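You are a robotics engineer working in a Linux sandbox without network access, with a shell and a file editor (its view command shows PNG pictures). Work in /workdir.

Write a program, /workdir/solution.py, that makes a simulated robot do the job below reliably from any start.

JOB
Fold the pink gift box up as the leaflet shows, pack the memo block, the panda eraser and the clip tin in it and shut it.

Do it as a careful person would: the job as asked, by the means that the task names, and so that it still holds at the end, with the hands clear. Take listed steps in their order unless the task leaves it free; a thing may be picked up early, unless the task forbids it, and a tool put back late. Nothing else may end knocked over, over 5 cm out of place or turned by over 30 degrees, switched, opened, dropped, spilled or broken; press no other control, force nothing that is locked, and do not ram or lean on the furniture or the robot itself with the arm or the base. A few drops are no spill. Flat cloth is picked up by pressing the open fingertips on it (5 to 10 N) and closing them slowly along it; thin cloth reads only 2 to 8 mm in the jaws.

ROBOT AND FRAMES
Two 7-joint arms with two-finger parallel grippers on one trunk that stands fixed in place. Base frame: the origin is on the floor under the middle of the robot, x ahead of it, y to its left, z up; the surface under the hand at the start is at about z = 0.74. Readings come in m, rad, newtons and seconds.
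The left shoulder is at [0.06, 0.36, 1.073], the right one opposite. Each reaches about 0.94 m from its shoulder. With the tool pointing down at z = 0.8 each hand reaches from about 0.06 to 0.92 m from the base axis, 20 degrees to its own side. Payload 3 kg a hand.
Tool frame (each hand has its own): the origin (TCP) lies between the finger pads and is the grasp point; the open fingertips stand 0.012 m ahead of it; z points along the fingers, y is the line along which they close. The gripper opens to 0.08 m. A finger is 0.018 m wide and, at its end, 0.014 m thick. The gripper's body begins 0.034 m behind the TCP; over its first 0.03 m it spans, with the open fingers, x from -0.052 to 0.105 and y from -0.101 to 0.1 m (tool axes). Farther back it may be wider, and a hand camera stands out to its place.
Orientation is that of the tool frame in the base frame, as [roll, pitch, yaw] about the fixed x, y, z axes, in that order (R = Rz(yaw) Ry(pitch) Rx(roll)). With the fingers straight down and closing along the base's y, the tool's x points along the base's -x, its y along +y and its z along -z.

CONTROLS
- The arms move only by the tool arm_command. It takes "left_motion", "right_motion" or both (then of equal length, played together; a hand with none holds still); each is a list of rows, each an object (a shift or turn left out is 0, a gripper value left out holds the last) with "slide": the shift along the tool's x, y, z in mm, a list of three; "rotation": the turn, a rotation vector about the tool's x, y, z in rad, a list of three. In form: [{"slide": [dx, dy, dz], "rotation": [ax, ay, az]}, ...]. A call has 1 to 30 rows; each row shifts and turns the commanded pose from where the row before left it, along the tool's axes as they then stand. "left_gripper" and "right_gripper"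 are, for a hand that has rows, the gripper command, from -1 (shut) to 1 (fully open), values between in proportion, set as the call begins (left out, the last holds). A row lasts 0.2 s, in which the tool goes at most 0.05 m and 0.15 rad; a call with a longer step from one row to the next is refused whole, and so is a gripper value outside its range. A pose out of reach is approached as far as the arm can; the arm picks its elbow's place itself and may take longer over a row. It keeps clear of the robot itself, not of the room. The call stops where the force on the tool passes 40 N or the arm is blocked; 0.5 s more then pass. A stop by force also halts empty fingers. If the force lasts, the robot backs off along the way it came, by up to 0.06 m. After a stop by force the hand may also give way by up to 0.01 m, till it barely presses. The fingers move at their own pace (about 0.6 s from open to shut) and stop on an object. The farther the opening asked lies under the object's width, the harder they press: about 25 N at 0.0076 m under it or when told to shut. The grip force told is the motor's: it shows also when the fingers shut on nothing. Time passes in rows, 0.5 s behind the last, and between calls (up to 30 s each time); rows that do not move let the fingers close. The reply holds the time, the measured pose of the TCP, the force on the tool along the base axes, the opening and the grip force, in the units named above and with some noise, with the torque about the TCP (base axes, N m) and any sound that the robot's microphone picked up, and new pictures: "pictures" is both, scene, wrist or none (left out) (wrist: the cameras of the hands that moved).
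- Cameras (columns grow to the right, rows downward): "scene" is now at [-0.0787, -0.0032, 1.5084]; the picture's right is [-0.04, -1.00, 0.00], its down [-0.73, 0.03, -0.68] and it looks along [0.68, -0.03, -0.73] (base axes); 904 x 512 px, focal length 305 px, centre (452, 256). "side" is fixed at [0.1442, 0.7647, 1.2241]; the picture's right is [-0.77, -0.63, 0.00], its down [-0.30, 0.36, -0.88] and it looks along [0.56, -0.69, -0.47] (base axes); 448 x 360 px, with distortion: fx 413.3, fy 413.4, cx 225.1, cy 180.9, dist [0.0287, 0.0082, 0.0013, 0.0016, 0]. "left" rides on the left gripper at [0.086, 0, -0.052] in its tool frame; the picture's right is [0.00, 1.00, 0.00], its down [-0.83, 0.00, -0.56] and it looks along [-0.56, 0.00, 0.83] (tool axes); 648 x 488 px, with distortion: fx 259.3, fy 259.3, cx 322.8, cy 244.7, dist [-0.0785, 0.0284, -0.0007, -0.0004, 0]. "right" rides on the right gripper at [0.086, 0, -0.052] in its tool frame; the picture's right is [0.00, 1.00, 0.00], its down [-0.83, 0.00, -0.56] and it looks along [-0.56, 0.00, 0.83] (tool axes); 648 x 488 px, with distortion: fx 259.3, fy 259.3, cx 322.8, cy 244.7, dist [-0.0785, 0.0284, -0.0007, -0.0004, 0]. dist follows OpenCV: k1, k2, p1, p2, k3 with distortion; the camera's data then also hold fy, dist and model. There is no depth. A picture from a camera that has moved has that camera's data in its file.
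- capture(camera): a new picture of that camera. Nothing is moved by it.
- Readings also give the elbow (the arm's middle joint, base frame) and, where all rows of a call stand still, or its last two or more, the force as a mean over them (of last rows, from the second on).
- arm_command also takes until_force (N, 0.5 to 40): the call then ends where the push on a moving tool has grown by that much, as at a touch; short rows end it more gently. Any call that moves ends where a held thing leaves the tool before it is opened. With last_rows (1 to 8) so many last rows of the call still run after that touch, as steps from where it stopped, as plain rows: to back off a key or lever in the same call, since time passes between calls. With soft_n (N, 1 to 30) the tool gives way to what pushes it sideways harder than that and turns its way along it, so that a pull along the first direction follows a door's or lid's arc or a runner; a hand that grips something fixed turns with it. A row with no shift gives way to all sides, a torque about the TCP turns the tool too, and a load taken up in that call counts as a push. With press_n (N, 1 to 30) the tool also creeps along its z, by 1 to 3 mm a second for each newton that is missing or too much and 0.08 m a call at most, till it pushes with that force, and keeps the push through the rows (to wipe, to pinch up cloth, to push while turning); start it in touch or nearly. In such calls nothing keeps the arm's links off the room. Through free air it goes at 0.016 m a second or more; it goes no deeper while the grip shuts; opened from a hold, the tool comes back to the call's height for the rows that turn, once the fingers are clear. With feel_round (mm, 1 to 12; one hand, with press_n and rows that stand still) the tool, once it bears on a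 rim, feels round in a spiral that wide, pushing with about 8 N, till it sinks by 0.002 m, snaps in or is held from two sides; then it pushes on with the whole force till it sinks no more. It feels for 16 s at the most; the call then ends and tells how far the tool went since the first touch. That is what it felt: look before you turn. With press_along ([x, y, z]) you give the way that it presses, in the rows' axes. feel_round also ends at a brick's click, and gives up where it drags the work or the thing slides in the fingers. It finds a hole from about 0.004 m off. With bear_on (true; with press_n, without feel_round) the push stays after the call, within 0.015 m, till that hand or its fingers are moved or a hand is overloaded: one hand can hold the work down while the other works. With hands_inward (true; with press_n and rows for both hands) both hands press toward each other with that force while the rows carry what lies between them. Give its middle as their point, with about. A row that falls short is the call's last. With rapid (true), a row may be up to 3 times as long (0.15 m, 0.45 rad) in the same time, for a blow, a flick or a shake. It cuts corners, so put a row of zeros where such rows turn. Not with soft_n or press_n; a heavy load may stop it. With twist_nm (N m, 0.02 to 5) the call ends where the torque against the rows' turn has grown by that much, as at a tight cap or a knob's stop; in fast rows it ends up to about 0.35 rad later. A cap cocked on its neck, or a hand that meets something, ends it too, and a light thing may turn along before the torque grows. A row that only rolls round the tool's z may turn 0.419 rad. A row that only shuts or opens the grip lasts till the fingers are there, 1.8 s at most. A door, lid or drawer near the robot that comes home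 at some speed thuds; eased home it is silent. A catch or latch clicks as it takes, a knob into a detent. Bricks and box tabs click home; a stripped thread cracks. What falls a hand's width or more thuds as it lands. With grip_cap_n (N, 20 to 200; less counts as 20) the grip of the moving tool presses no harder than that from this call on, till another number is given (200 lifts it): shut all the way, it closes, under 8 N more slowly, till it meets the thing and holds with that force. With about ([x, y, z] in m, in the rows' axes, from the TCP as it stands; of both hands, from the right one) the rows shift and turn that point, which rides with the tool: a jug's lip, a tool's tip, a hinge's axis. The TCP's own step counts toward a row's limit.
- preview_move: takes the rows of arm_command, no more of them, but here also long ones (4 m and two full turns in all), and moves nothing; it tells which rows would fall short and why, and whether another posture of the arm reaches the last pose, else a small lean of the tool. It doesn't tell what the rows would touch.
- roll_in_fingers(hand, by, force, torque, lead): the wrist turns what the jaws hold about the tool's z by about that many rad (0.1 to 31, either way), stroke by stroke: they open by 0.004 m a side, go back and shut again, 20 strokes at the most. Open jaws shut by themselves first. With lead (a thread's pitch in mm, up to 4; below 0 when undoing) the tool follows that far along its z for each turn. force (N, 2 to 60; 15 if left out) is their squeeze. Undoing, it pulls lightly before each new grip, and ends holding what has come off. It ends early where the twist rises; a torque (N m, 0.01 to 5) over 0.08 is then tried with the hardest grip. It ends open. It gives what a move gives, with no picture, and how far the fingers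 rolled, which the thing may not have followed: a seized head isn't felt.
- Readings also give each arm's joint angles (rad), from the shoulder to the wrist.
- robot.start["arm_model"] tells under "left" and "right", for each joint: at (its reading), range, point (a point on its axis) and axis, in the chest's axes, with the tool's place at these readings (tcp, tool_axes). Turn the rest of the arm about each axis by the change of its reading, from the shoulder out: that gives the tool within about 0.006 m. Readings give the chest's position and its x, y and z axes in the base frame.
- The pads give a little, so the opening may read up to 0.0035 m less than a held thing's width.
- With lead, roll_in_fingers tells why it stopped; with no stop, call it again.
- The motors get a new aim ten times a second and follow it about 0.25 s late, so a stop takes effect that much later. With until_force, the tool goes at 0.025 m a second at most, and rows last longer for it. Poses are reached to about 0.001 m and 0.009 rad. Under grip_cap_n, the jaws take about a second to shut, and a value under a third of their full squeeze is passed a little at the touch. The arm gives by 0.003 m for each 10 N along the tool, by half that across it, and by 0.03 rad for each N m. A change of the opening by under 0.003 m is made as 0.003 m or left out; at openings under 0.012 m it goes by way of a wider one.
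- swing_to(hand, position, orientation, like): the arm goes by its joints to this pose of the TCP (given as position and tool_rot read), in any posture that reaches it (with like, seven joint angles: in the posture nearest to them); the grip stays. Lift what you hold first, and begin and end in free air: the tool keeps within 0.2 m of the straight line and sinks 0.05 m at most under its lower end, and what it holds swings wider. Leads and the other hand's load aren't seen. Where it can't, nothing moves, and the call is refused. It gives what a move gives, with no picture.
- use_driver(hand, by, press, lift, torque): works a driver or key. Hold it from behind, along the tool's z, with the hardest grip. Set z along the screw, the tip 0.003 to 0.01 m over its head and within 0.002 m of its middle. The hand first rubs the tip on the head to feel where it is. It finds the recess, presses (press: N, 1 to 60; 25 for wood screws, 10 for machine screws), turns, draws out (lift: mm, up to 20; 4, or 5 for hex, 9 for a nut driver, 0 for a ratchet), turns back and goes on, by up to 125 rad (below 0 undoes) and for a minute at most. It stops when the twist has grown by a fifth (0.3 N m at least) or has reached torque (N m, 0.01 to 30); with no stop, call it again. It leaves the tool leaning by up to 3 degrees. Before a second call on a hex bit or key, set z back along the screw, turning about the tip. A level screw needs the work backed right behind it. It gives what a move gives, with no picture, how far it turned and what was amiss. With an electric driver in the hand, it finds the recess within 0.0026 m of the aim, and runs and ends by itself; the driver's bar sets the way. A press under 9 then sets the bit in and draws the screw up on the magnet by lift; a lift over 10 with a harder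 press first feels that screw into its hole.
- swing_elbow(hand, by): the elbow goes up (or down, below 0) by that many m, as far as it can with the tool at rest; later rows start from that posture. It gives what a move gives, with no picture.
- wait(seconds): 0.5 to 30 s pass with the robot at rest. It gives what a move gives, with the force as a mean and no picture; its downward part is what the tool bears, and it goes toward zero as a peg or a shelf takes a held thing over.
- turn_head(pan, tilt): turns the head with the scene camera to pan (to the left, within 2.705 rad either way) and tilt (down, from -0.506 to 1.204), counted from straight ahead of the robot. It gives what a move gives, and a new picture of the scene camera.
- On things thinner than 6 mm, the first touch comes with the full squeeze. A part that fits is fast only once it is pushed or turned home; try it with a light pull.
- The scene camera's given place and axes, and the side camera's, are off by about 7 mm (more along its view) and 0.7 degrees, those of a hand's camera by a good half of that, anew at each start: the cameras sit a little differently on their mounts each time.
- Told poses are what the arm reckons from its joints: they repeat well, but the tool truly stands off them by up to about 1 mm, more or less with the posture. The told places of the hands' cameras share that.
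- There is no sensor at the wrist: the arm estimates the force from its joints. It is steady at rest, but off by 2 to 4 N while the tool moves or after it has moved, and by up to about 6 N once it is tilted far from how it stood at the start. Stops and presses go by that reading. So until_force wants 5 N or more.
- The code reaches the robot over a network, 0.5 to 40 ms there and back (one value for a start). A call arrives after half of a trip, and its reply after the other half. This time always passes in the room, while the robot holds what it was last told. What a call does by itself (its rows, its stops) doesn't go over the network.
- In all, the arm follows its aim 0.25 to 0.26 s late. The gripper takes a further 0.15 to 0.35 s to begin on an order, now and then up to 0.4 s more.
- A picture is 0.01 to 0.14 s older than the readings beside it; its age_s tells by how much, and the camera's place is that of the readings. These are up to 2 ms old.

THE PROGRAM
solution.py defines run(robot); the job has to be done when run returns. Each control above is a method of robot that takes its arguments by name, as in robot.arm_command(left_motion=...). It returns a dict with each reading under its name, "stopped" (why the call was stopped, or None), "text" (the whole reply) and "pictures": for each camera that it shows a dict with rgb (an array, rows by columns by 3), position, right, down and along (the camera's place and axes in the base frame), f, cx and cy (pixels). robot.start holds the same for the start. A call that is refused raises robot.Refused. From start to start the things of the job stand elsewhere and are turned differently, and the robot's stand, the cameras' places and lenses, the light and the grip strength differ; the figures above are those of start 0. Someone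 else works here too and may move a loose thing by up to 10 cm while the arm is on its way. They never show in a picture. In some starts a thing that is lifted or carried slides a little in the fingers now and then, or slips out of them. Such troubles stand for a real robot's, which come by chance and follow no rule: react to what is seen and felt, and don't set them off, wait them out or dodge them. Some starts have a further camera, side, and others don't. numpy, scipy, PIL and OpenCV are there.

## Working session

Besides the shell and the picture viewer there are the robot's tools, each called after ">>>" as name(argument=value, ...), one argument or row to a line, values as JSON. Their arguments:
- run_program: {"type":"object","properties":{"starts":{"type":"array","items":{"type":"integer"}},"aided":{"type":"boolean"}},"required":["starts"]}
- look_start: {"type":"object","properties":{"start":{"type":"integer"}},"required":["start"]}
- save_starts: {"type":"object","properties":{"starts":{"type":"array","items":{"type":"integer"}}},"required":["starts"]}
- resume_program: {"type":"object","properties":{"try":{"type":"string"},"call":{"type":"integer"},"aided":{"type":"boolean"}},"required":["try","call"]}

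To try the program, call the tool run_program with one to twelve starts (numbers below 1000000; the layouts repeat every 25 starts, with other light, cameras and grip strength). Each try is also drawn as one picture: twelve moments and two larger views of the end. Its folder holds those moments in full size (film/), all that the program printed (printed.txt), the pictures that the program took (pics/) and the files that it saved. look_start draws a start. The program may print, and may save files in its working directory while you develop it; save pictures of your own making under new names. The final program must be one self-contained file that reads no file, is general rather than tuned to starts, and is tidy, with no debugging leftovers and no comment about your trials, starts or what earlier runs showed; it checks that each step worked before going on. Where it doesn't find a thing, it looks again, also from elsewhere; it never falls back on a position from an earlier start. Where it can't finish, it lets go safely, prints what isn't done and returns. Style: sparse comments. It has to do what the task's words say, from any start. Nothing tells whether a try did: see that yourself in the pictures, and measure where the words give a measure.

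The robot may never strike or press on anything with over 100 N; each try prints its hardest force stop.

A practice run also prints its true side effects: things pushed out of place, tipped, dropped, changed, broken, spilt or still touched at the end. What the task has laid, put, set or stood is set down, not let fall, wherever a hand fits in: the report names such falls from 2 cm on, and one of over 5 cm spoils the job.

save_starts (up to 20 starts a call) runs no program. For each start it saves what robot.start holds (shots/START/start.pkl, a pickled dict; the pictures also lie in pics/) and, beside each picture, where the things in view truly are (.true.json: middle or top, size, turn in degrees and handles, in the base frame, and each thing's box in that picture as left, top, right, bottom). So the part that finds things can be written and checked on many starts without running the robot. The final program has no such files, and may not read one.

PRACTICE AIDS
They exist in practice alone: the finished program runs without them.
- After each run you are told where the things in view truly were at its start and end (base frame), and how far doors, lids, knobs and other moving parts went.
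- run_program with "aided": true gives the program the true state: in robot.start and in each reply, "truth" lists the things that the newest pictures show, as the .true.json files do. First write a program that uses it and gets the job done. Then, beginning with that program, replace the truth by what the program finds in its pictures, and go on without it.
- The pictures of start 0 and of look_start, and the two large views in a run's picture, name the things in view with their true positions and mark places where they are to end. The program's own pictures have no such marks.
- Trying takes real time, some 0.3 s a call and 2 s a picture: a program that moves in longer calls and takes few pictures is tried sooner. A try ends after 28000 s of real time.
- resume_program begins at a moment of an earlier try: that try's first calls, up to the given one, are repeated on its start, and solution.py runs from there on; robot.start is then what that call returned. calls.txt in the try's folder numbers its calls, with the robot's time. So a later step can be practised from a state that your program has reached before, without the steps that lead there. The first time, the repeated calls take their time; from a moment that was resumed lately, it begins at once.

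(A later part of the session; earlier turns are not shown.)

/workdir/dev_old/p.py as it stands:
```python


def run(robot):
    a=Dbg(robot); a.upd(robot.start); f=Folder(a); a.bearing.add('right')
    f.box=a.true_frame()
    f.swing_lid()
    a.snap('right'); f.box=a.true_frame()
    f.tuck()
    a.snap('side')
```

```bash
cd /workdir; cat dev/pack.py dev/job1.py dev/dbg.py dev/p.py
```

```text
class Packer(Folder):
    CARRY = WALL + 45       # the TCP's height with an item in the hand

    def __init__(self, robot):
        super().__init__(robot)
        self.items = {}

    def floor(self, place):
        if (np.abs(self.box.into(place.origin)[:2]) < (SIDE, END)).all():
            return TABLE + CARD
        return TRAY_FLOOR if (np.abs(self.tray.into(place.origin)[:2]) < vec(*TRAY) / 2).all() else TABLE

    def sight(self, view, name, around, span):
        score, place = search_item(view, name, around.origin, span, self.floor(around))
        if self.floor(place) != self.floor(around):
            score, place = search_item(view, name, place.origin, 10, self.floor(place))
        if score > 0.45:
            self.items[name] = place
            return place

    def over(self, place, height):
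        """The right hand's pose over a place, in the box's frame."""
        return self.box.into(place.origin + UP * height), rz(place.yaw - self.box.yaw) @ ALONG

    def survey(self, name):
        """Looks for an item where it was last, then over the tray, the box and the table around."""
        middle = (self.box.origin + self.tray.origin) / 2
        spots = [self.items.get(name, self.tray).origin, self.tray.origin, self.box.origin, middle,
                 middle + vec(130, 0, 0), self.tray.origin - vec(0, 160, 0), middle - vec(130, 0, 0)]
        for spot in spots:
            around = Frame(*spot, 0)
            view = self.view_from("right", *self.over(Frame(*(spot - 30 * U), 0), 230))
            for other in ITEMS:
                if other != name:
                    self.sight(view, other, around, 200)
            place = self.sight(view, name, around, 200)
            if place:
                return place
        raise Failed(f"the {name} isn't to be seen")

    def grasp_on(self, name, place):
        """The grasp, as a frame whose y the jaws close along, that leaves the fingers most room."""
        period = ITEMS[name][1]

        def room(yaw):
            tips = [place.origin + rz(yaw) @ (s * 42 * V) for s in (1, -1)]
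            gaps = [np.linalg.norm(tip - other.origin) - 42 for tip in tips
                    for key, other in self.items.items() if key != name]
            if self.floor(place) == TABLE + CARD:
                gaps += [(vec(SIDE - 25, END - 28) - np.abs(self.box.into(tip)[:2])).min() + 8 for tip in tips]
            return min(gaps + [12]) - abs(yaw - 40) / 20

        yaws = place.yaw + 90 + max(period, 15) * np.arange(-24, 25)
        return Frame(*place.origin[:2], self.floor(place), max(yaws[(yaws >= -50) & (yaws < 130)], key=room))

    def pick(self, name):
        """Returns whether the item hangs in the right hand."""
        hand, place = "right", self.survey(name)
        for _ in range(3):
            grasp = self.grasp_on(name, place)
            seen = self.sight(self.view_from(hand, *self.over(grasp, 100)), name, place, 60)
            if seen is None:
                return False
            place, steady = seen, np.linalg.norm(seen.origin - place.origin) < 12
            if steady:
                break
        grasp = self.grasp_on(name, place)
        self.go(hand, self.over(grasp, 85), self.over(grasp, TIP + 32), opening=70)
        if self.go(hand, self.over(grasp, TIP + 7), step=4, until_force=7):
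            self.arms.grip(hand, 0)
            if self.holding():
                self.go(hand, self.above(hand, self.CARRY), step=15, carrying=True)
                return self.holding()
        self.arms.grip(hand, 70)
        self.go(hand, self.above(hand, self.CARRY))
        return False

    def holding(self):
        return 44 < self.arms.opening("right") < 54

    def put(self, name):
        hand, (u, v, yaw) = "right", ITEMS[name][3]
        axes = rz(yaw) @ ALONG
        self.go(hand, (vec(u, v, self.CARRY), axes), step=20, carrying=True)
        if self.holding():
            self.go(hand, (vec(u, v, TIP + 30), axes), step=5, until_force=6, carrying=True)
            if self.where(hand)[2] < TIP + 33:
                self.go(hand, (vec(u, v, TIP + 5), axes), step=2, until_force=5, carrying=True)
        self.arms.grip(hand, 62)
        self.go(hand, self.above(hand, self.CARRY), step=20)
        self.items[name] = Frame(*self.box.out(vec(u, v, 0)), 0)

    def packed(self, name):
        place = self.items[name]
        corners = np.array([self.box.into(place.out(corner)) for corner in ITEMS[name][0]])
        return (np.abs(corners[:, 0]) < 80).all() and (np.abs(corners[:, 1] - 6) < 68).all()

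    def pack(self, name):
        for _ in range(6):
            if self.pick(name):
                self.put(name)
            self.survey(name)
            if self.packed(name):
                return
        raise Failed(f"the {name} isn't in the box")


class Job(Packer):
    def prepare(self):
        self.find_tray(self.find_blank())
        self.look("left")
        self.find_edge()
        x = self.edge + 175 if self.edge < 410 else np.clip(560, self.edge + 62, self.edge + 112)
        self.goal = Frame(x, max(180, self.tray_reach() + 222), TABLE, 0)
        self.lay_out()
        self.calibrate()

    def fold_sides(self):
        ranges = {side: (0, 99) for side in SIDES.values()}
        for _ in range(3):
            flat = [s for s, side in SIDES.items() if self.angle(side) < 12]
            if flat:
                self.secure("right", vec(10, -66, CARD), rx(18) @ RIGHT)
            for s in flat:
                self.pry("left", vec(s * SIDE, 55, 0), s * U, WALL, LEFT)
                self.angles[SIDES[s]] = 21
            self.secure("right", vec(10, -160, CARD), RIGHT, ranges)
            if min(map(self.angle, ranges)) < 12:
                continue
            for s in (-1, 1):
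                if self.angle(SIDES[s]) < 80:
                    self.bend("left", vec(s * SIDE, 0, 0), s * U, WALL, LEFT, 158, 6)
                    self.angles[SIDES[s]] = 86
            self.look("left", ranges)
            if min(map(self.angle, ranges)) >= 80:
                return
        raise Failed("the side walls don't stand")

    def fold_ears(self, end):
        hand, axes = ("left", LEFT) if end > 0 else ("right", rx(12) @ RIGHT)
        ears = {f"{side} {ENDS[end]} ear": s for s, side in SIDES.items()}
        if end < 0:
            self.secure("left", vec(10, 170, CARD), LEFT)
        for _ in range(3):
            for ear, s in ears.items():
                if self.angle(ear) < 70:
                    self.tuck_ear(hand, s, end, axes)
                    self.angles[ear] = 91
            self.look(hand, {ear: (-12, 108) for ear in ears})
            if min(map(self.angle, ears)) >= 70:
                return
        raise Failed("the ears don't stay in")

    def raise_front(self):
        for _ in range(4):
            if self.angle("front") < 16:
                self.secure("left", vec(0, 45, CARD), rx(-12) @ ALONG, pose=(vec(0, -150, 200), RIGHT), opening=0)
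                self.pry("right", vec(0, -END, 0), -V, FRONT, ALONG, 52)
                self.angles["front"] = 22
            self.secure("left", vec(10, 190, CARD), LEFT, {"front": (0, 60)}, newtons=22)
            if self.angle("front") >= 16:
                self.crease_front()
                self.angles.update(front=48, top=58, inner=1)
                self.look("right", {"front": (0, 75), "top": (0, 90)})
                if self.angle("front") > 36 and self.angle("top") > 40:
                    return
        raise Failed("the front wall doesn't come up")

    def roll_front(self):
        for bias in (0, 2, -1, 3):
            rolled = self.roll_in(bias)
            clicked = rolled and any(self.pinch_front(tilt) for tilt in (15, 20, 25))
            self.go("right", self.above("right", 110), step=15)
            self.angles.update({"front": 89, "top": 83, "inner": 97} if clicked else {"front": 50, "top": 58, "inner": 10})
            self.look("right", {"front": (30, 96)})
            if clicked and self.angle("front") > 80:
                return
            self.secure("left", vec(10, 190, CARD), LEFT, newtons=22)
        raise Failed("the tabs aren't in their slots")

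    def fold_lid(self):
        """Creases the wings and the flap while the lid still lies flat and can be held down."""
        y = max(80, self.tray_reach() + 110)
        furthest = min(600, 60 + np.sqrt(840 ** 2 - (y + 535) ** 2))
        inward = next((d for d in (160, 110, 80, 60) if self.edge + d <= furthest), 45)
        self.goal = Frame(self.edge + inward, y, TABLE, 0)
        self.visit("left", *OVER_LID)
        self.shift()
        wings = {f"{side} wing": s for s, side in SIDES.items()}
        ranges = {name: (0, 99) for name in (*wings, "flap")}
        hinge = vec(0, END + WALL + LID, 0)
        self.secure("right", vec(0, 165, CARD), rx(18) @ RIGHT, pose=OVER_LID, newtons=28, opening=30)
        for attempt in range(4):
            for wing, s in wings.items():
                if self.angle(wing) < 12:
                    self.pry("left", vec(s * LID_SIDE, 260, 0), s * U, WING, rx(-10) @ LEFT)
                if self.angle(wing) < 86:
                    self.bend("left", vec(s * LID_SIDE, 260, 0), s * U, WING, rx(-10) @ LEFT, 154 + 3 * attempt, 5)
                    self.angles[wing] = 88
            if self.angle("flap") < 12:
                self.pry("left", hinge + 50 * U, V, FLAP, ALONG)
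            if self.angle("flap") < 45:
                self.bend("left", hinge, V, FLAP, LEFT, 98, 2)
                self.angles["flap"] = 56
            self.look("left", ranges, OVER_LID)
            if min(map(self.angle, wings)) >= 86 and self.angle("flap") >= 45:
                return
        raise Failed("the lid's wings and flap don't stay up")

    def hold_front(self):
        self.secure("right", vec(0, -86, WALL + 4), rx(35) @ RIGHT, pose=OVER_ALL, newtons=18, opening=60)

    def fold_back(self):
        for _ in range(3):
            self.hold_front()
            self.raise_back()
            self.angles.update(back=34, lid=10)
            self.look("left", {"back": (0, 72), "lid": (0, 45)}, OVER_ALL)
            if self.angle("back") > 20:
                return
        raise Failed("the back wall stays flat")

    def shut(self):
        self.goal = Frame(max(self.box.origin[0], self.edge + 100), max(self.box.origin[1], self.tray_reach() + 140), TABLE, 0)
        if self.box.distance(self.goal) > 12:
            self.shift()
        for extra in (0, 3, 5, 2):
            self.hold_front()
            self.swing_lid()
            self.box = Frame(*self.box.out(-20 * V), self.box.yaw)
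            self.angles.update(back=89, lid=68)
            self.look("right", {"lid": (45, 90)}, AT_FRONT)
            self.tuck(extra)
            self.visit("left", *OVER_ALL)
            self.arms.wait(3)
            self.angles.update(back=88, lid=93, flap=86)
            self.look("right", {"lid": (0, 99)}, AT_FRONT)
            if self.angle("back") + self.angle("lid") > 174:
                return
        raise Failed("the lid doesn't stay shut")

np.set_printoptions(precision=1,suppress=True,linewidth=200)
import pickle, time as _t
LOG=open('log.txt','w')
def log(*a): print(*a,file=LOG,flush=True)
def say(*a): print(*a); log(*a)
def tname(n):
    n=n.replace('far ','right ').replace('near ','left ')
    return {'far':'right side','near':'left side','front':'front wall','back':'back wall','top':'wall top','inner':'inner wall','flap':'lid flap','right wing':'right lid wing','left wing':'left lid wing'}.get(n,n)
class Spy:
    def __init__(s,robot):
        s.r=robot; s.start=robot.start; s.Refused=robot.Refused; s.T={}; s.last={}; s.n=0; s.hard=0; s.seen=set(); s.job=None; s.upd(robot.start); s.time=0
    def upd(s,r):
        s.now={t['name'].replace('pink gift box ',''):t for t in r.get('truth') or []}
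        s.T.update(s.now); s.time=r.get('time',s.__dict__.get('time',0))
    def changed(s,n,v):
        if abs(s.last.get(n,0)-v)<0.7: return False
        s.last[n]=v; return True
    def angles(s):
        return ' '.join(''.join(w[0] for w in n.split())+'=%.0f'%t['now'] for n,t in s.now.items() if 'now' in t and s.changed(n,t['now']))
    def __getattr__(s,name):
        def call(**a):
            r=getattr(s.r,name)(**a); s.n+=1; s.upd(r)
            if name!='arm_command': log(s.n,name,a.get('camera',''),s.angles(),*re.findall('heard.*',r.get('text',''))); return r
            if 'passed its limit' in r['text']:
                s.hard+=1; say('HARD at call',s.n)
                if s.hard>4: raise SystemExit('hard stops')
            extra=' '.join(l for l in r['text'].split('\n') if not l.startswith(('time','chest','head pan','stops so')) and 'joints allow' not in l and 'still pressing' not in l and 'mean force' not in l and l.split(':')[0] not in s.start)
            if 'as much as was asked' in extra: extra='TOUCH'
            elif extra in s.seen: extra=extra[:25]
            s.seen.add(extra)
            F=s.job.box; b=s.now.get('pink gift box')
            for h in HANDS:
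                if h+'_motion' in a:
                    q=1000*vec(*r[h+'_position']); Q=Rotation.from_euler('xyz',r[h+'_tool_rot']).as_matrix(); p,R=s.job.arms.aim[h]; e=F.axes.T@(q-p); ea=np.degrees(Rotation.from_matrix(R.T@Q).magnitude())
                    log(s.n,h[0],F.into(q).round(1),'e%s'%e if abs(e).max()>1.5 else '','ea%.0f'%ea if ea>1.5 else '','F',(F.axes.T@vec(*r[h+'_force'])).round().astype(int),'w%.0f'%(1000*r[h+'_gripper_width'])+('/%.0fN'%r[h+'_gripper_force'] if r[h+'_gripper_force']>2 else ''),'|o%.0f'%np.linalg.norm(r[HANDS[h=='left']+'_force']),b and F.into(vec(*b['centre'])*1000).round().astype(int),b and '%.0f'%(b['yaw']-F.yaw),b and b['tilt'] or '',s.angles(),extra[:260])
            return r
        return call
    def true_frame(s):
        K={'pink gift box':(0,0),'right side':(91.5,0),'left side':(-91.5,0),'front wall':(0,-81.6),'back wall':(0,81.6)}
        g=lambda n:abs(s.now[n]['now'])<1 if n in s.now else False
        if g('back wall'): K['lid']=(0,130.6)
        if g('back wall') and g('lid'): K['lid flap']=(0,283.6)
        if g('front wall'): K['wall top']=(0,-130.5)
        P=[(K[n],(t.get('pivot') or t['centre'])[:2]) for n,t in s.now.items() if n in K]
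        if len(P)<2: return None
        a=np.array([p[0] for p in P],float); b=1000*np.array([p[1] for p in P])
        a0,b0=a.mean(0),b.mean(0); za=(a-a0)@[1,1j]; zb=(b-b0)@[1,1j]; yaw=np.degrees(np.angle((zb*za.conj()).sum()))
        return Frame(*(b0-rz(yaw)[:2,:2]@a0),740,yaw)
class DJob(Job):
    def __init__(s,robot):
        s.spy=Spy(robot); s.spy.job=s; super().__init__(s.spy); s.k=0
    def view(s,camera):
        v=super().view(camera); s.k+=1; t=s.spy.true_frame()
        pic={k:x for k,x in v.picture.items() if k!='rgb'}; pic['png']=cv2.imencode('.png',v.picture['rgb'])[1]
        pickle.dump(dict(camera=camera,pic=pic,mount=v.mount,box=(*s.box.origin,s.box.yaw),angles=s.angles,true=t and (*t.origin,t.yaw),truth=s.spy.now,call=s.spy.n,stage=getattr(s,'stage',''),mounts=s.mounts),open('v%03d.pkl'%s.k,'wb'))
        return v
    def fit(s,view,loose):
        f=super().fit(view,loose); t=s.spy.true_frame()
        log('FIT v%d'%s.k,view.camera,'good' if f.good else 'BAD',f.matched,'%.2f'%f.share,'at',f.box.origin[:2],'%.1f'%f.box.yaw,'doubt',f.doubt[:3],t and 'err %s %.1f'%(t.into(f.box.origin)[:2],f.box.yaw-t.yaw),' '.join('%s=%.0f(%s)'%(n,f.angles[n],s.spy.now.get(tname(n),{}).get('now')) for n in loose))
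        return f
    def sight(s,view,name,around,span):
        p=super().sight(view,name,around,span); t=s.spy.now.get(name)
        log('ITEM v%d'%s.k,name,p and p.origin[:2],t and 'true %s z%.0f tilt %s'%(vec(*t['centre'][:2])*1000,t['centre'][2]*1000,t['tilt']),p and t and 'dyaw %.0f'%((p.yaw-t['yaw']+45)%90-45)); return p
    def calibrate(s):
        super().calibrate(); t=s.spy.true_frame()
        log('CAL',s.mounts['left'].round(2).tolist(),s.mounts['right'].round(2).tolist(),t and 'err %s %.1f'%(t.into(s.box.origin)[:2],s.box.yaw-t.yaw))
    def do(s,name,*a):
        s.stage=name; log('STAGE',name,a,'call',s.spy.n,'t=%.0f'%s.spy.time); getattr(s,name)(*a); log('DONE',name,'edge',s.edge,'goal',s.goal.origin[:2],'tray',s.tray_reach())
        pickle.dump(dict(box=(*s.box.origin,s.box.yaw),angles=s.angles,mounts=s.mounts,edge=s.edge,tray=s.tray and (*s.tray.origin,s.tray.yaw),goal=s.goal and (*s.goal.origin,s.goal.yaw),bearing=s.arms.bearing,items={k:(*p.origin,p.yaw) for k,p in s.items.items()}),open('state%03d.pkl'%s.spy.n,'wb'))

STAGES=[('prepare',),('fold_sides',),('fold_ears',1),('fold_ears',-1),('raise_front',),('roll_front',),('fold_lid',),('fold_back',),*[('pack',n) for n in ITEMS],('shut',)]
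def run(robot):
    j=DJob(robot)
    try:
        for s in STAGES: j.do(*s)
        say('all done')
    except Failed as e: say('FAILED in',j.stage,e,'call',j.spy.n)
```

>>> run_program(
  starts=[0,2,7,12,16,19],
  aided=true,
)

```text
start 0: the program ran to its end; ended at 801 s after 426 calls; force stops 3, the hardest at 44 N; side effects: none; picture: runs/042_start0/film.png
truly, at the start (base frame, m): pink gift box middle [0.591, 0.111, 0.741], turned -13.0 degrees; memo block middle [0.663, -0.159, 0.753], turned 112.0 degrees; pink gift box inside top [0.591, 0.113, 0.743], turned -13.0 degrees; panda eraser middle [0.587, -0.185, 0.752], turned 103.0 degrees; clip tin middle [0.746, -0.131, 0.753], turned 109.0 degrees; pink gift box left side middle [0.478, 0.136, 0.741], turned to 0.0 degrees (shut 90.0, open 0.0); pink gift box left back ear middle [0.501, 0.239, 0.741], turned to 0.0 degrees (shut 90.0, open 0.0); blue present tray middle [0.67, -0.157, 0.746], turned 19.0 degrees; pink gift box back wall middle [0.614, 0.215, 0.741], turned to -0.0 degrees (shut 90.0, open 0.0); pink gift box left front ear middle [0.454, 0.031, 0.741], turned to -0.0 degrees (shut 90.0, open 0.0); pink gift box front wall middle [0.568, 0.007, 0.741], turned to -0.0 degrees (shut 90.0, open 0.0); pink gift box left lid wing middle [0.533, 0.339, 0.741], turned to 0.0 degrees (shut 90.0, open 0.0); pink gift box wall top middle [0.562, -0.02, 0.741], turned to -0.0 degrees (shut 90.0, open 0.0); pink gift box inner wall middle [0.556, -0.047, 0.741], turned to 0.0 degrees (shut 90.0, open 0.0); pink gift box lid middle [0.636, 0.313, 0.741], turned to 0.0 degrees (shut 90.0, open 0.0); pink gift box right side middle [0.704, 0.086, 0.741], turned to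 0.0 degrees (shut 90.0, open 0.0)
truly, at the end (base frame, m): pink gift box middle [0.58, 0.08, 0.741], turned -2.0 degrees; memo block middle [0.616, 0.094, 0.752], turned 88.0 degrees; pink gift box inside top [0.58, 0.082, 0.743], turned -2.0 degrees; panda eraser middle [0.578, 0.041, 0.751], turned 178.0 degrees; clip tin middle [0.545, 0.098, 0.752], turned 65.0 degrees; pink gift box wall top middle [0.577, 0.002, 0.791], turned to 81.1 degrees (shut 90.0, open 0.0); pink gift box front wall middle [0.577, -0.001, 0.766], turned to 89.5 degrees (shut 90.0, open 0.0); pink gift box inner wall middle [0.577, 0.006, 0.767], turned to 98.0 degrees (shut 90.0, open 0.0); pink gift box lid flap middle [0.578, 0.01, 0.764], turned to 84.9 degrees (shut 90.0, open 0.0); pink gift box right front ear middle [0.64, 0.0, 0.766], turned to 89.6 degrees (shut 90.0, open 0.0); pink gift box left front ear middle [0.515, 0.004, 0.766], turned to 89.6 degrees (shut 90.0, open 0.0); blue present tray middle [0.67, -0.156, 0.746], turned 19.0 degrees; pink gift box lid middle [0.58, 0.088, 0.787], turned to 94.9 degrees (shut 90.0, open 0.0); pink gift box right side middle [0.671, 0.077, 0.766], turned to 89.6 degrees (shut 90.0, open 0.0); pink gift box right lid wing middle [0.667, 0.082, 0.768], turned to 88.6 degrees (shut 90.0, open 0.0); pink gift box left side middle [0.488, 0.083, 0.766], turned to 89.6 degrees (shut 90.0, open 0.0)
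truly, parts that move: pink gift box left side turns from 90 (shut) to 0 (open) degrees: 0 at the start, -0.1 to 148.8 on the way, 89.6 at the end; pink gift box left back ear turns from 90 (shut) to 0 (open) degrees: 0 at the start, -29.8 to 157.8 on the way, 89.7 at the end; pink gift box back wall turns from 90 (shut) to 0 (open) degrees: -0 at the start, -6.9 to 90.6 on the way, 87.6 at the end; pink gift box left front ear turns from 90 (shut) to 0 (open) degrees: -0 at the start, -29.2 to 156.6 on the way, 89.6 at the end; pink gift box front wall turns from 90 (shut) to 0 (open) degrees: -0 at the start, -0.8 to 90.9 on the way, 89.5 at the end; pink gift box left lid wing turns from 90 (shut) to 0 (open) degrees: 0 at the start, 0 to 152.5 on the way, 88.6 at the end; pink gift box wall top turns from 90 (shut) to 0 (open) degrees: -0 at the start, -0.5 to 98.9 on the way, 81.1 at the end; pink gift box inner wall turns from 90 (shut) to 0 (open) degrees: 0 at the start, 0 to 109.7 on the way, 98 at the end
HARD at call 15
HARD at call 22
HARD at call 209
all done

start 2: the program ran to its end; ended at 518 s after 257 calls; force stops 3, the hardest at 42 N; side effects: gift lid is still touched; picture: runs/042_start2/film.png
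truly, at the start (base frame, m): pink gift box middle [0.626, 0.138, 0.741], turned -12.0 degrees; memo block middle [0.777, -0.133, 0.753], turned 109.0 degrees; pink gift box inside top [0.626, 0.139, 0.743], turned -12.0 degrees; panda eraser middle [0.7, -0.155, 0.752], turned 100.0 degrees; clip tin middle [0.862, -0.109, 0.753], turned 106.0 degrees; pink gift box left back ear middle [0.535, 0.266, 0.741], turned to 0.0 degrees (shut 90.0, open 0.0); pink gift box left side middle [0.512, 0.163, 0.741], turned to 0.0 degrees (shut 90.0, open 0.0); pink gift box left lid wing middle [0.567, 0.366, 0.741], turned to 0.0 degrees (shut 90.0, open 0.0); pink gift box back wall middle [0.648, 0.242, 0.741], turned to -0.0 degrees (shut 90.0, open 0.0); pink gift box lid middle [0.67, 0.34, 0.741], turned to 0.0 degrees (shut 90.0, open 0.0); pink gift box left front ear middle [0.489, 0.058, 0.741], turned to -0.0 degrees (shut 90.0, open 0.0); pink gift box inner wall middle [0.591, -0.02, 0.741], turned to 0.0 degrees (shut 90.0, open 0.0); pink gift box front wall middle [0.603, 0.034, 0.741], turned to -0.0 degrees (shut 90.0, open 0.0); pink gift box lid flap middle [0.69, 0.435, 0.741], turned to 0.0 degrees (shut 90.0, open 0.0); pink gift box right back ear middle [0.761, 0.216, 0.741], turned to 0.0 degrees (shut 90.0, open 0.0); pink gift box wall top middle [0.597, 0.007, 0.741], turned to -0.0 degrees (shut 90.0, open 0.0)
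truly, at the end (base frame, m): pink gift box middle [0.577, 0.187, 0.742], turned -7.0 degrees; memo block middle [0.777, -0.133, 0.753], turned 109.0 degrees; pink gift box inside top [0.578, 0.189, 0.743], turned -7.0 degrees; panda eraser middle [0.7, -0.155, 0.752], turned 100.0 degrees; clip tin middle [0.862, -0.109, 0.753], turned 106.0 degrees; pink gift box lid middle [0.602, 0.393, 0.741], turned to 0.1 degrees (shut 90.0, open 0.0); pink gift box back wall middle [0.59, 0.292, 0.741], turned to -0.1 degrees (shut 90.0, open 0.0); pink gift box right lid wing middle [0.707, 0.383, 0.742], turned to 0.3 degrees (shut 90.0, open 0.0); pink gift box lid flap middle [0.613, 0.489, 0.741], turned to 0.1 degrees (shut 90.0, open 0.0); pink gift box left lid wing middle [0.497, 0.408, 0.742], turned to 0.3 degrees (shut 90.0, open 0.0); pink gift box right back ear middle [0.652, 0.258, 0.767], turned to 87.7 degrees (shut 90.0, open 0.0); pink gift box left back ear middle [0.522, 0.271, 0.767], turned to 91.7 degrees (shut 90.0, open 0.0); pink gift box inner wall middle [0.564, 0.075, 0.803], turned to 20.4 degrees (shut 90.0, open 0.0); pink gift box wall top middle [0.564, 0.069, 0.777], turned to 45.3 degrees (shut 90.0, open 0.0); pink gift box front wall middle [0.566, 0.087, 0.758], turned to 40.7 degrees (shut 90.0, open 0.0); pink gift box left front ear middle [0.505, 0.116, 0.768], turned to 88.6 degrees (shut 90.0, open 0.0)
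truly, parts that move: pink gift box left back ear turns from 90 (shut) to 0 (open) degrees: 0 at the start, -28.9 to 157.5 on the way, 91.7 at the end; pink gift box left side turns from 90 (shut) to 0 (open) degrees: 0 at the start, -0.1 to 148.5 on the way, 91.7 at the end; pink gift box left lid wing turns from 90 (shut) to 0 (open) degrees: 0 at the start, 0 to 0.3 on the way, 0.3 at the end; pink gift box back wall turns from 90 (shut) to 0 (open) degrees: -0 at the start, -1.6 to 2.5 on the way, -0.1 at the end; pink gift box lid turns from 90 (shut) to 0 (open) degrees: 0 at the start, -0.4 to 1.2 on the way, 0.1 at the end; pink gift box left front ear turns from 90 (shut) to 0 (open) degrees: -0 at the start, -28.4 to 157.4 on the way, 88.6 at the end; pink gift box inner wall turns from 90 (shut) to 0 (open) degrees: 0 at the start, -0.3 to 48.2 on the way, 20.4 at the end; pink gift box front wall turns from 90 (shut) to 0 (open) degrees: -0 at the start, -0.3 to 90.8 on the way, 40.7 at the end
HARD at call 191
HARD at call 209
HARD at call 227
FAILED in roll_front the tabs aren't in their slots call 257

start 7: the program ran to its end; ended at 186 s after 123 calls; force stops 4, the hardest at 40 N; side effects: gift inner is still touched; picture: runs/042_start7/film.png
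truly, at the start (base frame, m): pink gift box middle [0.514, 0.095, 0.741], turned -2.0 degrees; memo block middle [0.516, -0.215, 0.753], turned -65.0 degrees; pink gift box inside top [0.514, 0.097, 0.743], turned -2.0 degrees; panda eraser middle [0.59, -0.186, 0.752], turned -74.0 degrees; clip tin middle [0.434, -0.248, 0.753], turned -68.0 degrees; blue present tray middle [0.508, -0.218, 0.746], turned -158.0 degrees; pink gift box inner wall middle [0.509, -0.067, 0.741], turned to -0.0 degrees (shut 90.0, open 0.0); pink gift box back wall middle [0.517, 0.201, 0.741], turned to -0.0 degrees (shut 90.0, open 0.0); pink gift box left back ear middle [0.401, 0.204, 0.741], turned to 0.0 degrees (shut 90.0, open 0.0); pink gift box wall top middle [0.51, -0.039, 0.741], turned to -0.0 degrees (shut 90.0, open 0.0); pink gift box left side middle [0.398, 0.098, 0.741], turned to 0.0 degrees (shut 90.0, open 0.0); pink gift box lid middle [0.52, 0.302, 0.741], turned to 0.0 degrees (shut 90.0, open 0.0); pink gift box right back ear middle [0.633, 0.197, 0.741], turned to 0.0 degrees (shut 90.0, open 0.0); pink gift box front wall middle [0.511, -0.011, 0.741], turned to -0.0 degrees (shut 90.0, open 0.0); pink gift box right side middle [0.63, 0.092, 0.741], turned to 0.0 degrees (shut 90.0, open 0.0); pink gift box left lid wing middle [0.415, 0.308, 0.741], turned to 0.0 degrees (shut 90.0, open 0.0)
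truly, at the end (base frame, m): pink gift box middle [0.555, 0.186, 0.742], turned -4.0 degrees; memo block middle [0.516, -0.215, 0.753], turned -65.0 degrees; pink gift box inside top [0.555, 0.187, 0.743], turned -4.0 degrees; panda eraser middle [0.59, -0.186, 0.752], turned -74.0 degrees; clip tin middle [0.434, -0.248, 0.753], turned -68.0 degrees; pink gift box inner wall middle [0.544, 0.024, 0.741], turned to 0.2 degrees (shut 90.0, open 0.0); pink gift box wall top middle [0.546, 0.052, 0.741], turned to -0.2 degrees (shut 90.0, open 0.0); pink gift box front wall middle [0.548, 0.08, 0.741], turned to -0.0 degrees (shut 90.0, open 0.0); pink gift box right front ear middle [0.661, 0.071, 0.752], turned to 0.3 degrees (shut 90.0, open 0.0); pink gift box left front ear middle [0.433, 0.086, 0.746], turned to 0.9 degrees (shut 90.0, open 0.0); pink gift box right side middle [0.669, 0.178, 0.752], turned to 24.4 degrees (shut 90.0, open 0.0); pink gift box back wall middle [0.563, 0.292, 0.742], turned to 0.0 degrees (shut 90.0, open 0.0); pink gift box left side middle [0.44, 0.194, 0.745], turned to 8.9 degrees (shut 90.0, open 0.0); pink gift box right back ear middle [0.676, 0.283, 0.752], turned to 0.1 degrees (shut 90.0, open 0.0); pink gift box left back ear middle [0.447, 0.299, 0.745], turned to 0.1 degrees (shut 90.0, open 0.0); pink gift box lid middle [0.57, 0.392, 0.742], turned to 0.0 degrees (shut 90.0, open 0.0)
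truly, parts that move: pink gift box inner wall turns from 90 (shut) to 0 (open) degrees: -0 at the start, -0 to 0.3 on the way, 0.2 at the end; pink gift box back wall turns from 90 (shut) to 0 (open) degrees: -0 at the start, -1.1 to -0 on the way, 0 at the end; pink gift box left back ear turns from 90 (shut) to 0 (open) degrees: 0 at the start, 0 to 0.1 on the way, 0.1 at the end; pink gift box wall top turns from 90 (shut) to 0 (open) degrees: -0 at the start, -0.3 to -0 on the way, -0.2 at the end; pink gift box left side turns from 90 (shut) to 0 (open) degrees: 0 at the start, 0 to 26.6 on the way, 8.9 at the end; pink gift box lid turns from 90 (shut) to 0 (open) degrees: 0 at the start, 0 to 0 on the way, 0 at the end; pink gift box right back ear turns from 90 (shut) to 0 (open) degrees: 0 at the start, 0 to 0.2 on the way, 0.1 at the end; pink gift box front wall turns from 90 (shut) to 0 (open) degrees: -0 at the start, -0.1 to 1.7 on the way, -0 at the end
HARD at call 55
HARD at call 82
HARD at call 103
HARD at call 104
FAILED in fold_sides the side walls don't stand call 123

start 12: the program ran to its end; ended at 764 s after 396 calls; force stops 1, the hardest at 40 N; side effects: none; picture: runs/042_start12/film.png
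truly, at the start (base frame, m): pink gift box middle [0.719, 0.289, 0.741], turned 9.0 degrees; memo block middle [0.766, -0.13, 0.753], turned -144.0 degrees; pink gift box inside top [0.718, 0.29, 0.743], turned 9.0 degrees; panda eraser middle [0.81, -0.197, 0.752], turned -153.0 degrees; clip tin middle [0.718, -0.057, 0.753], turned -147.0 degrees; pink gift box left side middle [0.604, 0.27, 0.741], turned to 0.0 degrees (shut 90.0, open 0.0); pink gift box left back ear middle [0.587, 0.374, 0.741], turned to 0.0 degrees (shut 90.0, open 0.0); pink gift box back wall middle [0.701, 0.394, 0.741], turned to -0.0 degrees (shut 90.0, open 0.0); pink gift box left front ear middle [0.622, 0.164, 0.741], turned to -0.0 degrees (shut 90.0, open 0.0); pink gift box left lid wing middle [0.58, 0.479, 0.741], turned to 0.0 degrees (shut 90.0, open 0.0); pink gift box front wall middle [0.736, 0.184, 0.741], turned to -0.0 degrees (shut 90.0, open 0.0); pink gift box lid middle [0.684, 0.493, 0.741], turned to 0.0 degrees (shut 90.0, open 0.0); blue present tray middle [0.762, -0.124, 0.746], turned 123.0 degrees; pink gift box wall top middle [0.741, 0.156, 0.741], turned to -0.0 degrees (shut 90.0, open 0.0); pink gift box right side middle [0.833, 0.308, 0.741], turned to 0.0 degrees (shut 90.0, open 0.0); pink gift box right back ear middle [0.816, 0.412, 0.741], turned to 0.0 degrees (shut 90.0, open 0.0)
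truly, at the end (base frame, m): pink gift box middle [0.599, 0.161, 0.741], turned 1.0 degrees; memo block middle [0.637, 0.178, 0.752], turned 91.0 degrees; pink gift box inside top [0.599, 0.163, 0.743], turned 1.0 degrees; panda eraser middle [0.601, 0.122, 0.751], turned -180.0 degrees; clip tin middle [0.563, 0.177, 0.752], turned 169.0 degrees; pink gift box wall top middle [0.6, 0.083, 0.791], turned to 82.1 degrees (shut 90.0, open 0.0); pink gift box front wall middle [0.6, 0.079, 0.766], turned to 89.5 degrees (shut 90.0, open 0.0); pink gift box inner wall middle [0.6, 0.087, 0.767], turned to 97.0 degrees (shut 90.0, open 0.0); pink gift box lid flap middle [0.599, 0.091, 0.766], turned to 85.5 degrees (shut 90.0, open 0.0); pink gift box right front ear middle [0.662, 0.084, 0.766], turned to 89.6 degrees (shut 90.0, open 0.0); pink gift box left front ear middle [0.537, 0.082, 0.766], turned to 89.6 degrees (shut 90.0, open 0.0); pink gift box lid middle [0.599, 0.168, 0.788], turned to 94.2 degrees (shut 90.0, open 0.0); blue present tray middle [0.762, -0.124, 0.746], turned 123.0 degrees; pink gift box right side middle [0.69, 0.162, 0.766], turned to 89.8 degrees (shut 90.0, open 0.0); pink gift box right lid wing middle [0.686, 0.167, 0.769], turned to 87.9 degrees (shut 90.0, open 0.0); pink gift box left side middle [0.507, 0.16, 0.766], turned to 89.7 degrees (shut 90.0, open 0.0)
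truly, parts that move: pink gift box left side turns from 90 (shut) to 0 (open) degrees: 0 at the start, -1.7 to 148.8 on the way, 89.7 at the end; pink gift box left back ear turns from 90 (shut) to 0 (open) degrees: 0 at the start, -29.8 to 157.1 on the way, 89.4 at the end; pink gift box back wall turns from 90 (shut) to 0 (open) degrees: -0 at the start, -7.8 to 90.6 on the way, 87.5 at the end; pink gift box left front ear turns from 90 (shut) to 0 (open) degrees: -0 at the start, -29.3 to 155.9 on the way, 89.6 at the end; pink gift box left lid wing turns from 90 (shut) to 0 (open) degrees: 0 at the start, -2.1 to 149.1 on the way, 87.9 at the end; pink gift box front wall turns from 90 (shut) to 0 (open) degrees: -0 at the start, -0.3 to 90.7 on the way, 89.5 at the end; pink gift box lid turns from 90 (shut) to 0 (open) degrees: 0 at the start, -0.4 to 94.2 on the way, 94.2 at the end; pink gift box wall top turns from 90 (shut) to 0 (open) degrees: -0 at the start, -0.4 to 105.5 on the way, 82.1 at the end
HARD at call 213
all done

start 16: the program ran to its end; ended at 625 s after 314 calls; force stops 0; side effects: gift front is still touched; gift roll is still touched; picture: runs/042_start16/film.png
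truly, at the start (base frame, m): pink gift box middle [0.675, 0.045, 0.741], turned 33.0 degrees; memo block middle [0.702, -0.246, 0.753], turned 97.0 degrees; pink gift box inside top [0.674, 0.046, 0.743], turned 33.0 degrees; panda eraser middle [0.622, -0.252, 0.752], turned 88.0 degrees; clip tin middle [0.79, -0.239, 0.753], turned 94.0 degrees; pink gift box left lid wing middle [0.471, 0.163, 0.741], turned to 0.0 degrees (shut 90.0, open 0.0); pink gift box left back ear middle [0.52, 0.069, 0.741], turned to 0.0 degrees (shut 90.0, open 0.0); pink gift box lid middle [0.561, 0.218, 0.741], turned to -0.0 degrees (shut 90.0, open 0.0); pink gift box back wall middle [0.616, 0.133, 0.741], turned to -0.0 degrees (shut 90.0, open 0.0); pink gift box left side middle [0.577, -0.019, 0.741], turned to 0.0 degrees (shut 90.0, open 0.0); pink gift box lid flap middle [0.508, 0.299, 0.741], turned to 0.0 degrees (shut 90.0, open 0.0); pink gift box right lid wing middle [0.648, 0.279, 0.741], turned to 0.0 degrees (shut 90.0, open 0.0); pink gift box right back ear middle [0.714, 0.197, 0.741], turned to 0.0 degrees (shut 90.0, open 0.0); pink gift box right side middle [0.772, 0.108, 0.741], turned to 0.0 degrees (shut 90.0, open 0.0); pink gift box left front ear middle [0.636, -0.109, 0.741], turned to -0.0 degrees (shut 90.0, open 0.0); pink gift box front wall middle [0.733, -0.044, 0.741], turned to -0.0 degrees (shut 90.0, open 0.0)
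truly, at the end (base frame, m): pink gift box middle [0.592, 0.082, 0.741], turned 0.0 degrees; memo block middle [0.702, -0.246, 0.753], turned 97.0 degrees; pink gift box inside top [0.592, 0.084, 0.743], turned 0.0 degrees; panda eraser middle [0.622, -0.252, 0.752], turned 88.0 degrees; clip tin middle [0.79, -0.239, 0.753], turned 94.0 degrees; pink gift box wall top middle [0.592, 0.004, 0.791], turned to 82.2 degrees (shut 90.0, open 0.0); pink gift box front wall middle [0.592, 0.001, 0.766], turned to 89.5 degrees (shut 90.0, open 0.0); pink gift box inner wall middle [0.592, 0.008, 0.767], turned to 96.9 degrees (shut 90.0, open 0.0); pink gift box left front ear middle [0.53, 0.004, 0.766], turned to 89.6 degrees (shut 90.0, open 0.0); pink gift box right front ear middle [0.655, 0.004, 0.766], turned to 89.6 degrees (shut 90.0, open 0.0); pink gift box left side middle [0.501, 0.082, 0.766], turned to 90.3 degrees (shut 90.0, open 0.0); pink gift box right side middle [0.683, 0.083, 0.766], turned to 90.3 degrees (shut 90.0, open 0.0); pink gift box left back ear middle [0.528, 0.16, 0.766], turned to 91.3 degrees (shut 90.0, open 0.0); pink gift box right back ear middle [0.656, 0.16, 0.766], turned to 91.4 degrees (shut 90.0, open 0.0); pink gift box back wall middle [0.592, 0.189, 0.743], turned to 3.6 degrees (shut 90.0, open 0.0); pink gift box lid flap middle [0.591, 0.366, 0.808], turned to 55.1 degrees (shut 90.0, open 0.0)
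truly, parts that move: pink gift box left lid wing turns from 90 (shut) to 0 (open) degrees: 0 at the start, -1 to 152.9 on the way, 89 at the end; pink gift box left back ear turns from 90 (shut) to 0 (open) degrees: 0 at the start, -29.9 to 157 on the way, 91.3 at the end; pink gift box lid turns from 90 (shut) to 0 (open) degrees: -0 at the start, -0.4 to 45 on the way, 13.3 at the end; pink gift box back wall turns from 90 (shut) to 0 (open) degrees: -0 at the start, -6.9 to 3.9 on the way, 3.6 at the end; pink gift box left side turns from 90 (shut) to 0 (open) degrees: 0 at the start, -1.3 to 148.8 on the way, 90.3 at the end; pink gift box lid flap turns from 90 (shut) to 0 (open) degrees: 0 at the start, 0 to 101.3 on the way, 55.1 at the end; pink gift box right lid wing turns from 90 (shut) to 0 (open) degrees: 0 at the start, 0 to 152.4 on the way, 88.6 at the end; pink gift box right back ear turns from 90 (shut) to 0 (open) degrees: 0 at the start, -28.4 to 157 on the way, 91.4 at the end
FAILED in fold_back the back wall stays flat call 314

start 19: the program ran to its end; ended at 216 s after 143 calls; force stops 4, the hardest at 40 N; side effects: gift inner is still touched; picture: runs/042_start19/film.png
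truly, at the start (base frame, m): pink gift box middle [0.635, 0.186, 0.741], turned 14.0 degrees; memo block middle [0.731, -0.164, 0.753], turned -3.0 degrees; pink gift box inside top [0.634, 0.188, 0.743], turned 14.0 degrees; panda eraser middle [0.739, -0.084, 0.752], turned -12.0 degrees; clip tin middle [0.722, -0.252, 0.753], turned -6.0 degrees; pink gift box left back ear middle [0.497, 0.261, 0.741], turned to 0.0 degrees (shut 90.0, open 0.0); blue present tray middle [0.73, -0.172, 0.746], turned -96.0 degrees; pink gift box left side middle [0.522, 0.159, 0.741], turned to 0.0 degrees (shut 90.0, open 0.0); pink gift box left lid wing middle [0.482, 0.365, 0.741], turned to 0.0 degrees (shut 90.0, open 0.0); pink gift box back wall middle [0.609, 0.29, 0.741], turned to -0.0 degrees (shut 90.0, open 0.0); pink gift box lid middle [0.585, 0.388, 0.741], turned to 0.0 degrees (shut 90.0, open 0.0); pink gift box left front ear middle [0.548, 0.054, 0.741], turned to -0.0 degrees (shut 90.0, open 0.0); pink gift box front wall middle [0.66, 0.083, 0.741], turned to -0.0 degrees (shut 90.0, open 0.0); pink gift box wall top middle [0.667, 0.056, 0.741], turned to -0.0 degrees (shut 90.0, open 0.0); pink gift box right back ear middle [0.722, 0.317, 0.741], turned to 0.0 degrees (shut 90.0, open 0.0); pink gift box lid flap middle [0.562, 0.481, 0.741], turned to 0.0 degrees (shut 90.0, open 0.0)
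truly, at the end (base frame, m): pink gift box middle [0.607, 0.187, 0.742], turned -3.0 degrees; memo block middle [0.731, -0.164, 0.753], turned -3.0 degrees; pink gift box inside top [0.607, 0.188, 0.743], turned -3.0 degrees; panda eraser middle [0.739, -0.084, 0.752], turned -12.0 degrees; clip tin middle [0.722, -0.252, 0.753], turned -6.0 degrees; pink gift box inner wall middle [0.6, 0.025, 0.741], turned to 0.3 degrees (shut 90.0, open 0.0); pink gift box wall top middle [0.601, 0.053, 0.741], turned to -0.2 degrees (shut 90.0, open 0.0); pink gift box front wall middle [0.602, 0.081, 0.741], turned to -0.0 degrees (shut 90.0, open 0.0); pink gift box right front ear middle [0.716, 0.074, 0.752], turned to 1.0 degrees (shut 90.0, open 0.0); pink gift box left front ear middle [0.487, 0.085, 0.746], turned to 1.1 degrees (shut 90.0, open 0.0); pink gift box right side middle [0.721, 0.181, 0.752], turned to 24.3 degrees (shut 90.0, open 0.0); pink gift box back wall middle [0.612, 0.293, 0.741], turned to 0.0 degrees (shut 90.0, open 0.0); pink gift box left side middle [0.492, 0.192, 0.745], turned to 8.2 degrees (shut 90.0, open 0.0); pink gift box right back ear middle [0.726, 0.287, 0.752], turned to 0.1 degrees (shut 90.0, open 0.0); pink gift box left back ear middle [0.497, 0.298, 0.745], turned to 0.1 degrees (shut 90.0, open 0.0); blue present tray middle [0.73, -0.172, 0.746], turned -96.0 degrees
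truly, parts that move: pink gift box left back ear turns from 90 (shut) to 0 (open) degrees: 0 at the start, 0 to 0.2 on the way, 0.1 at the end; pink gift box left side turns from 90 (shut) to 0 (open) degrees: 0 at the start, 0 to 21.1 on the way, 8.2 at the end; pink gift box left lid wing turns from 90 (shut) to 0 (open) degrees: 0 at the start, 0 to 0 on the way, 0 at the end; pink gift box back wall turns from 90 (shut) to 0 (open) degrees: -0 at the start, -1.3 to 0.1 on the way, 0 at the end; pink gift box lid turns from 90 (shut) to 0 (open) degrees: 0 at the start, -0.1 to 0 on the way, 0 at the end; pink gift box left front ear turns from 90 (shut) to 0 (open) degrees: -0 at the start, -0 to 1.5 on the way, 1.1 at the end; pink gift box front wall turns from 90 (shut) to 0 (open) degrees: -0 at the start, -0.1 to 3.2 on the way, -0 at the end; pink gift box wall top turns from 90 (shut) to 0 (open) degrees: -0 at the start, -0.2 to -0 on the way, -0.2 at the end
HARD at call 78
HARD at call 99
HARD at call 120
HARD at call 123
FAILED in fold_sides the side walls don't stand call 143
```

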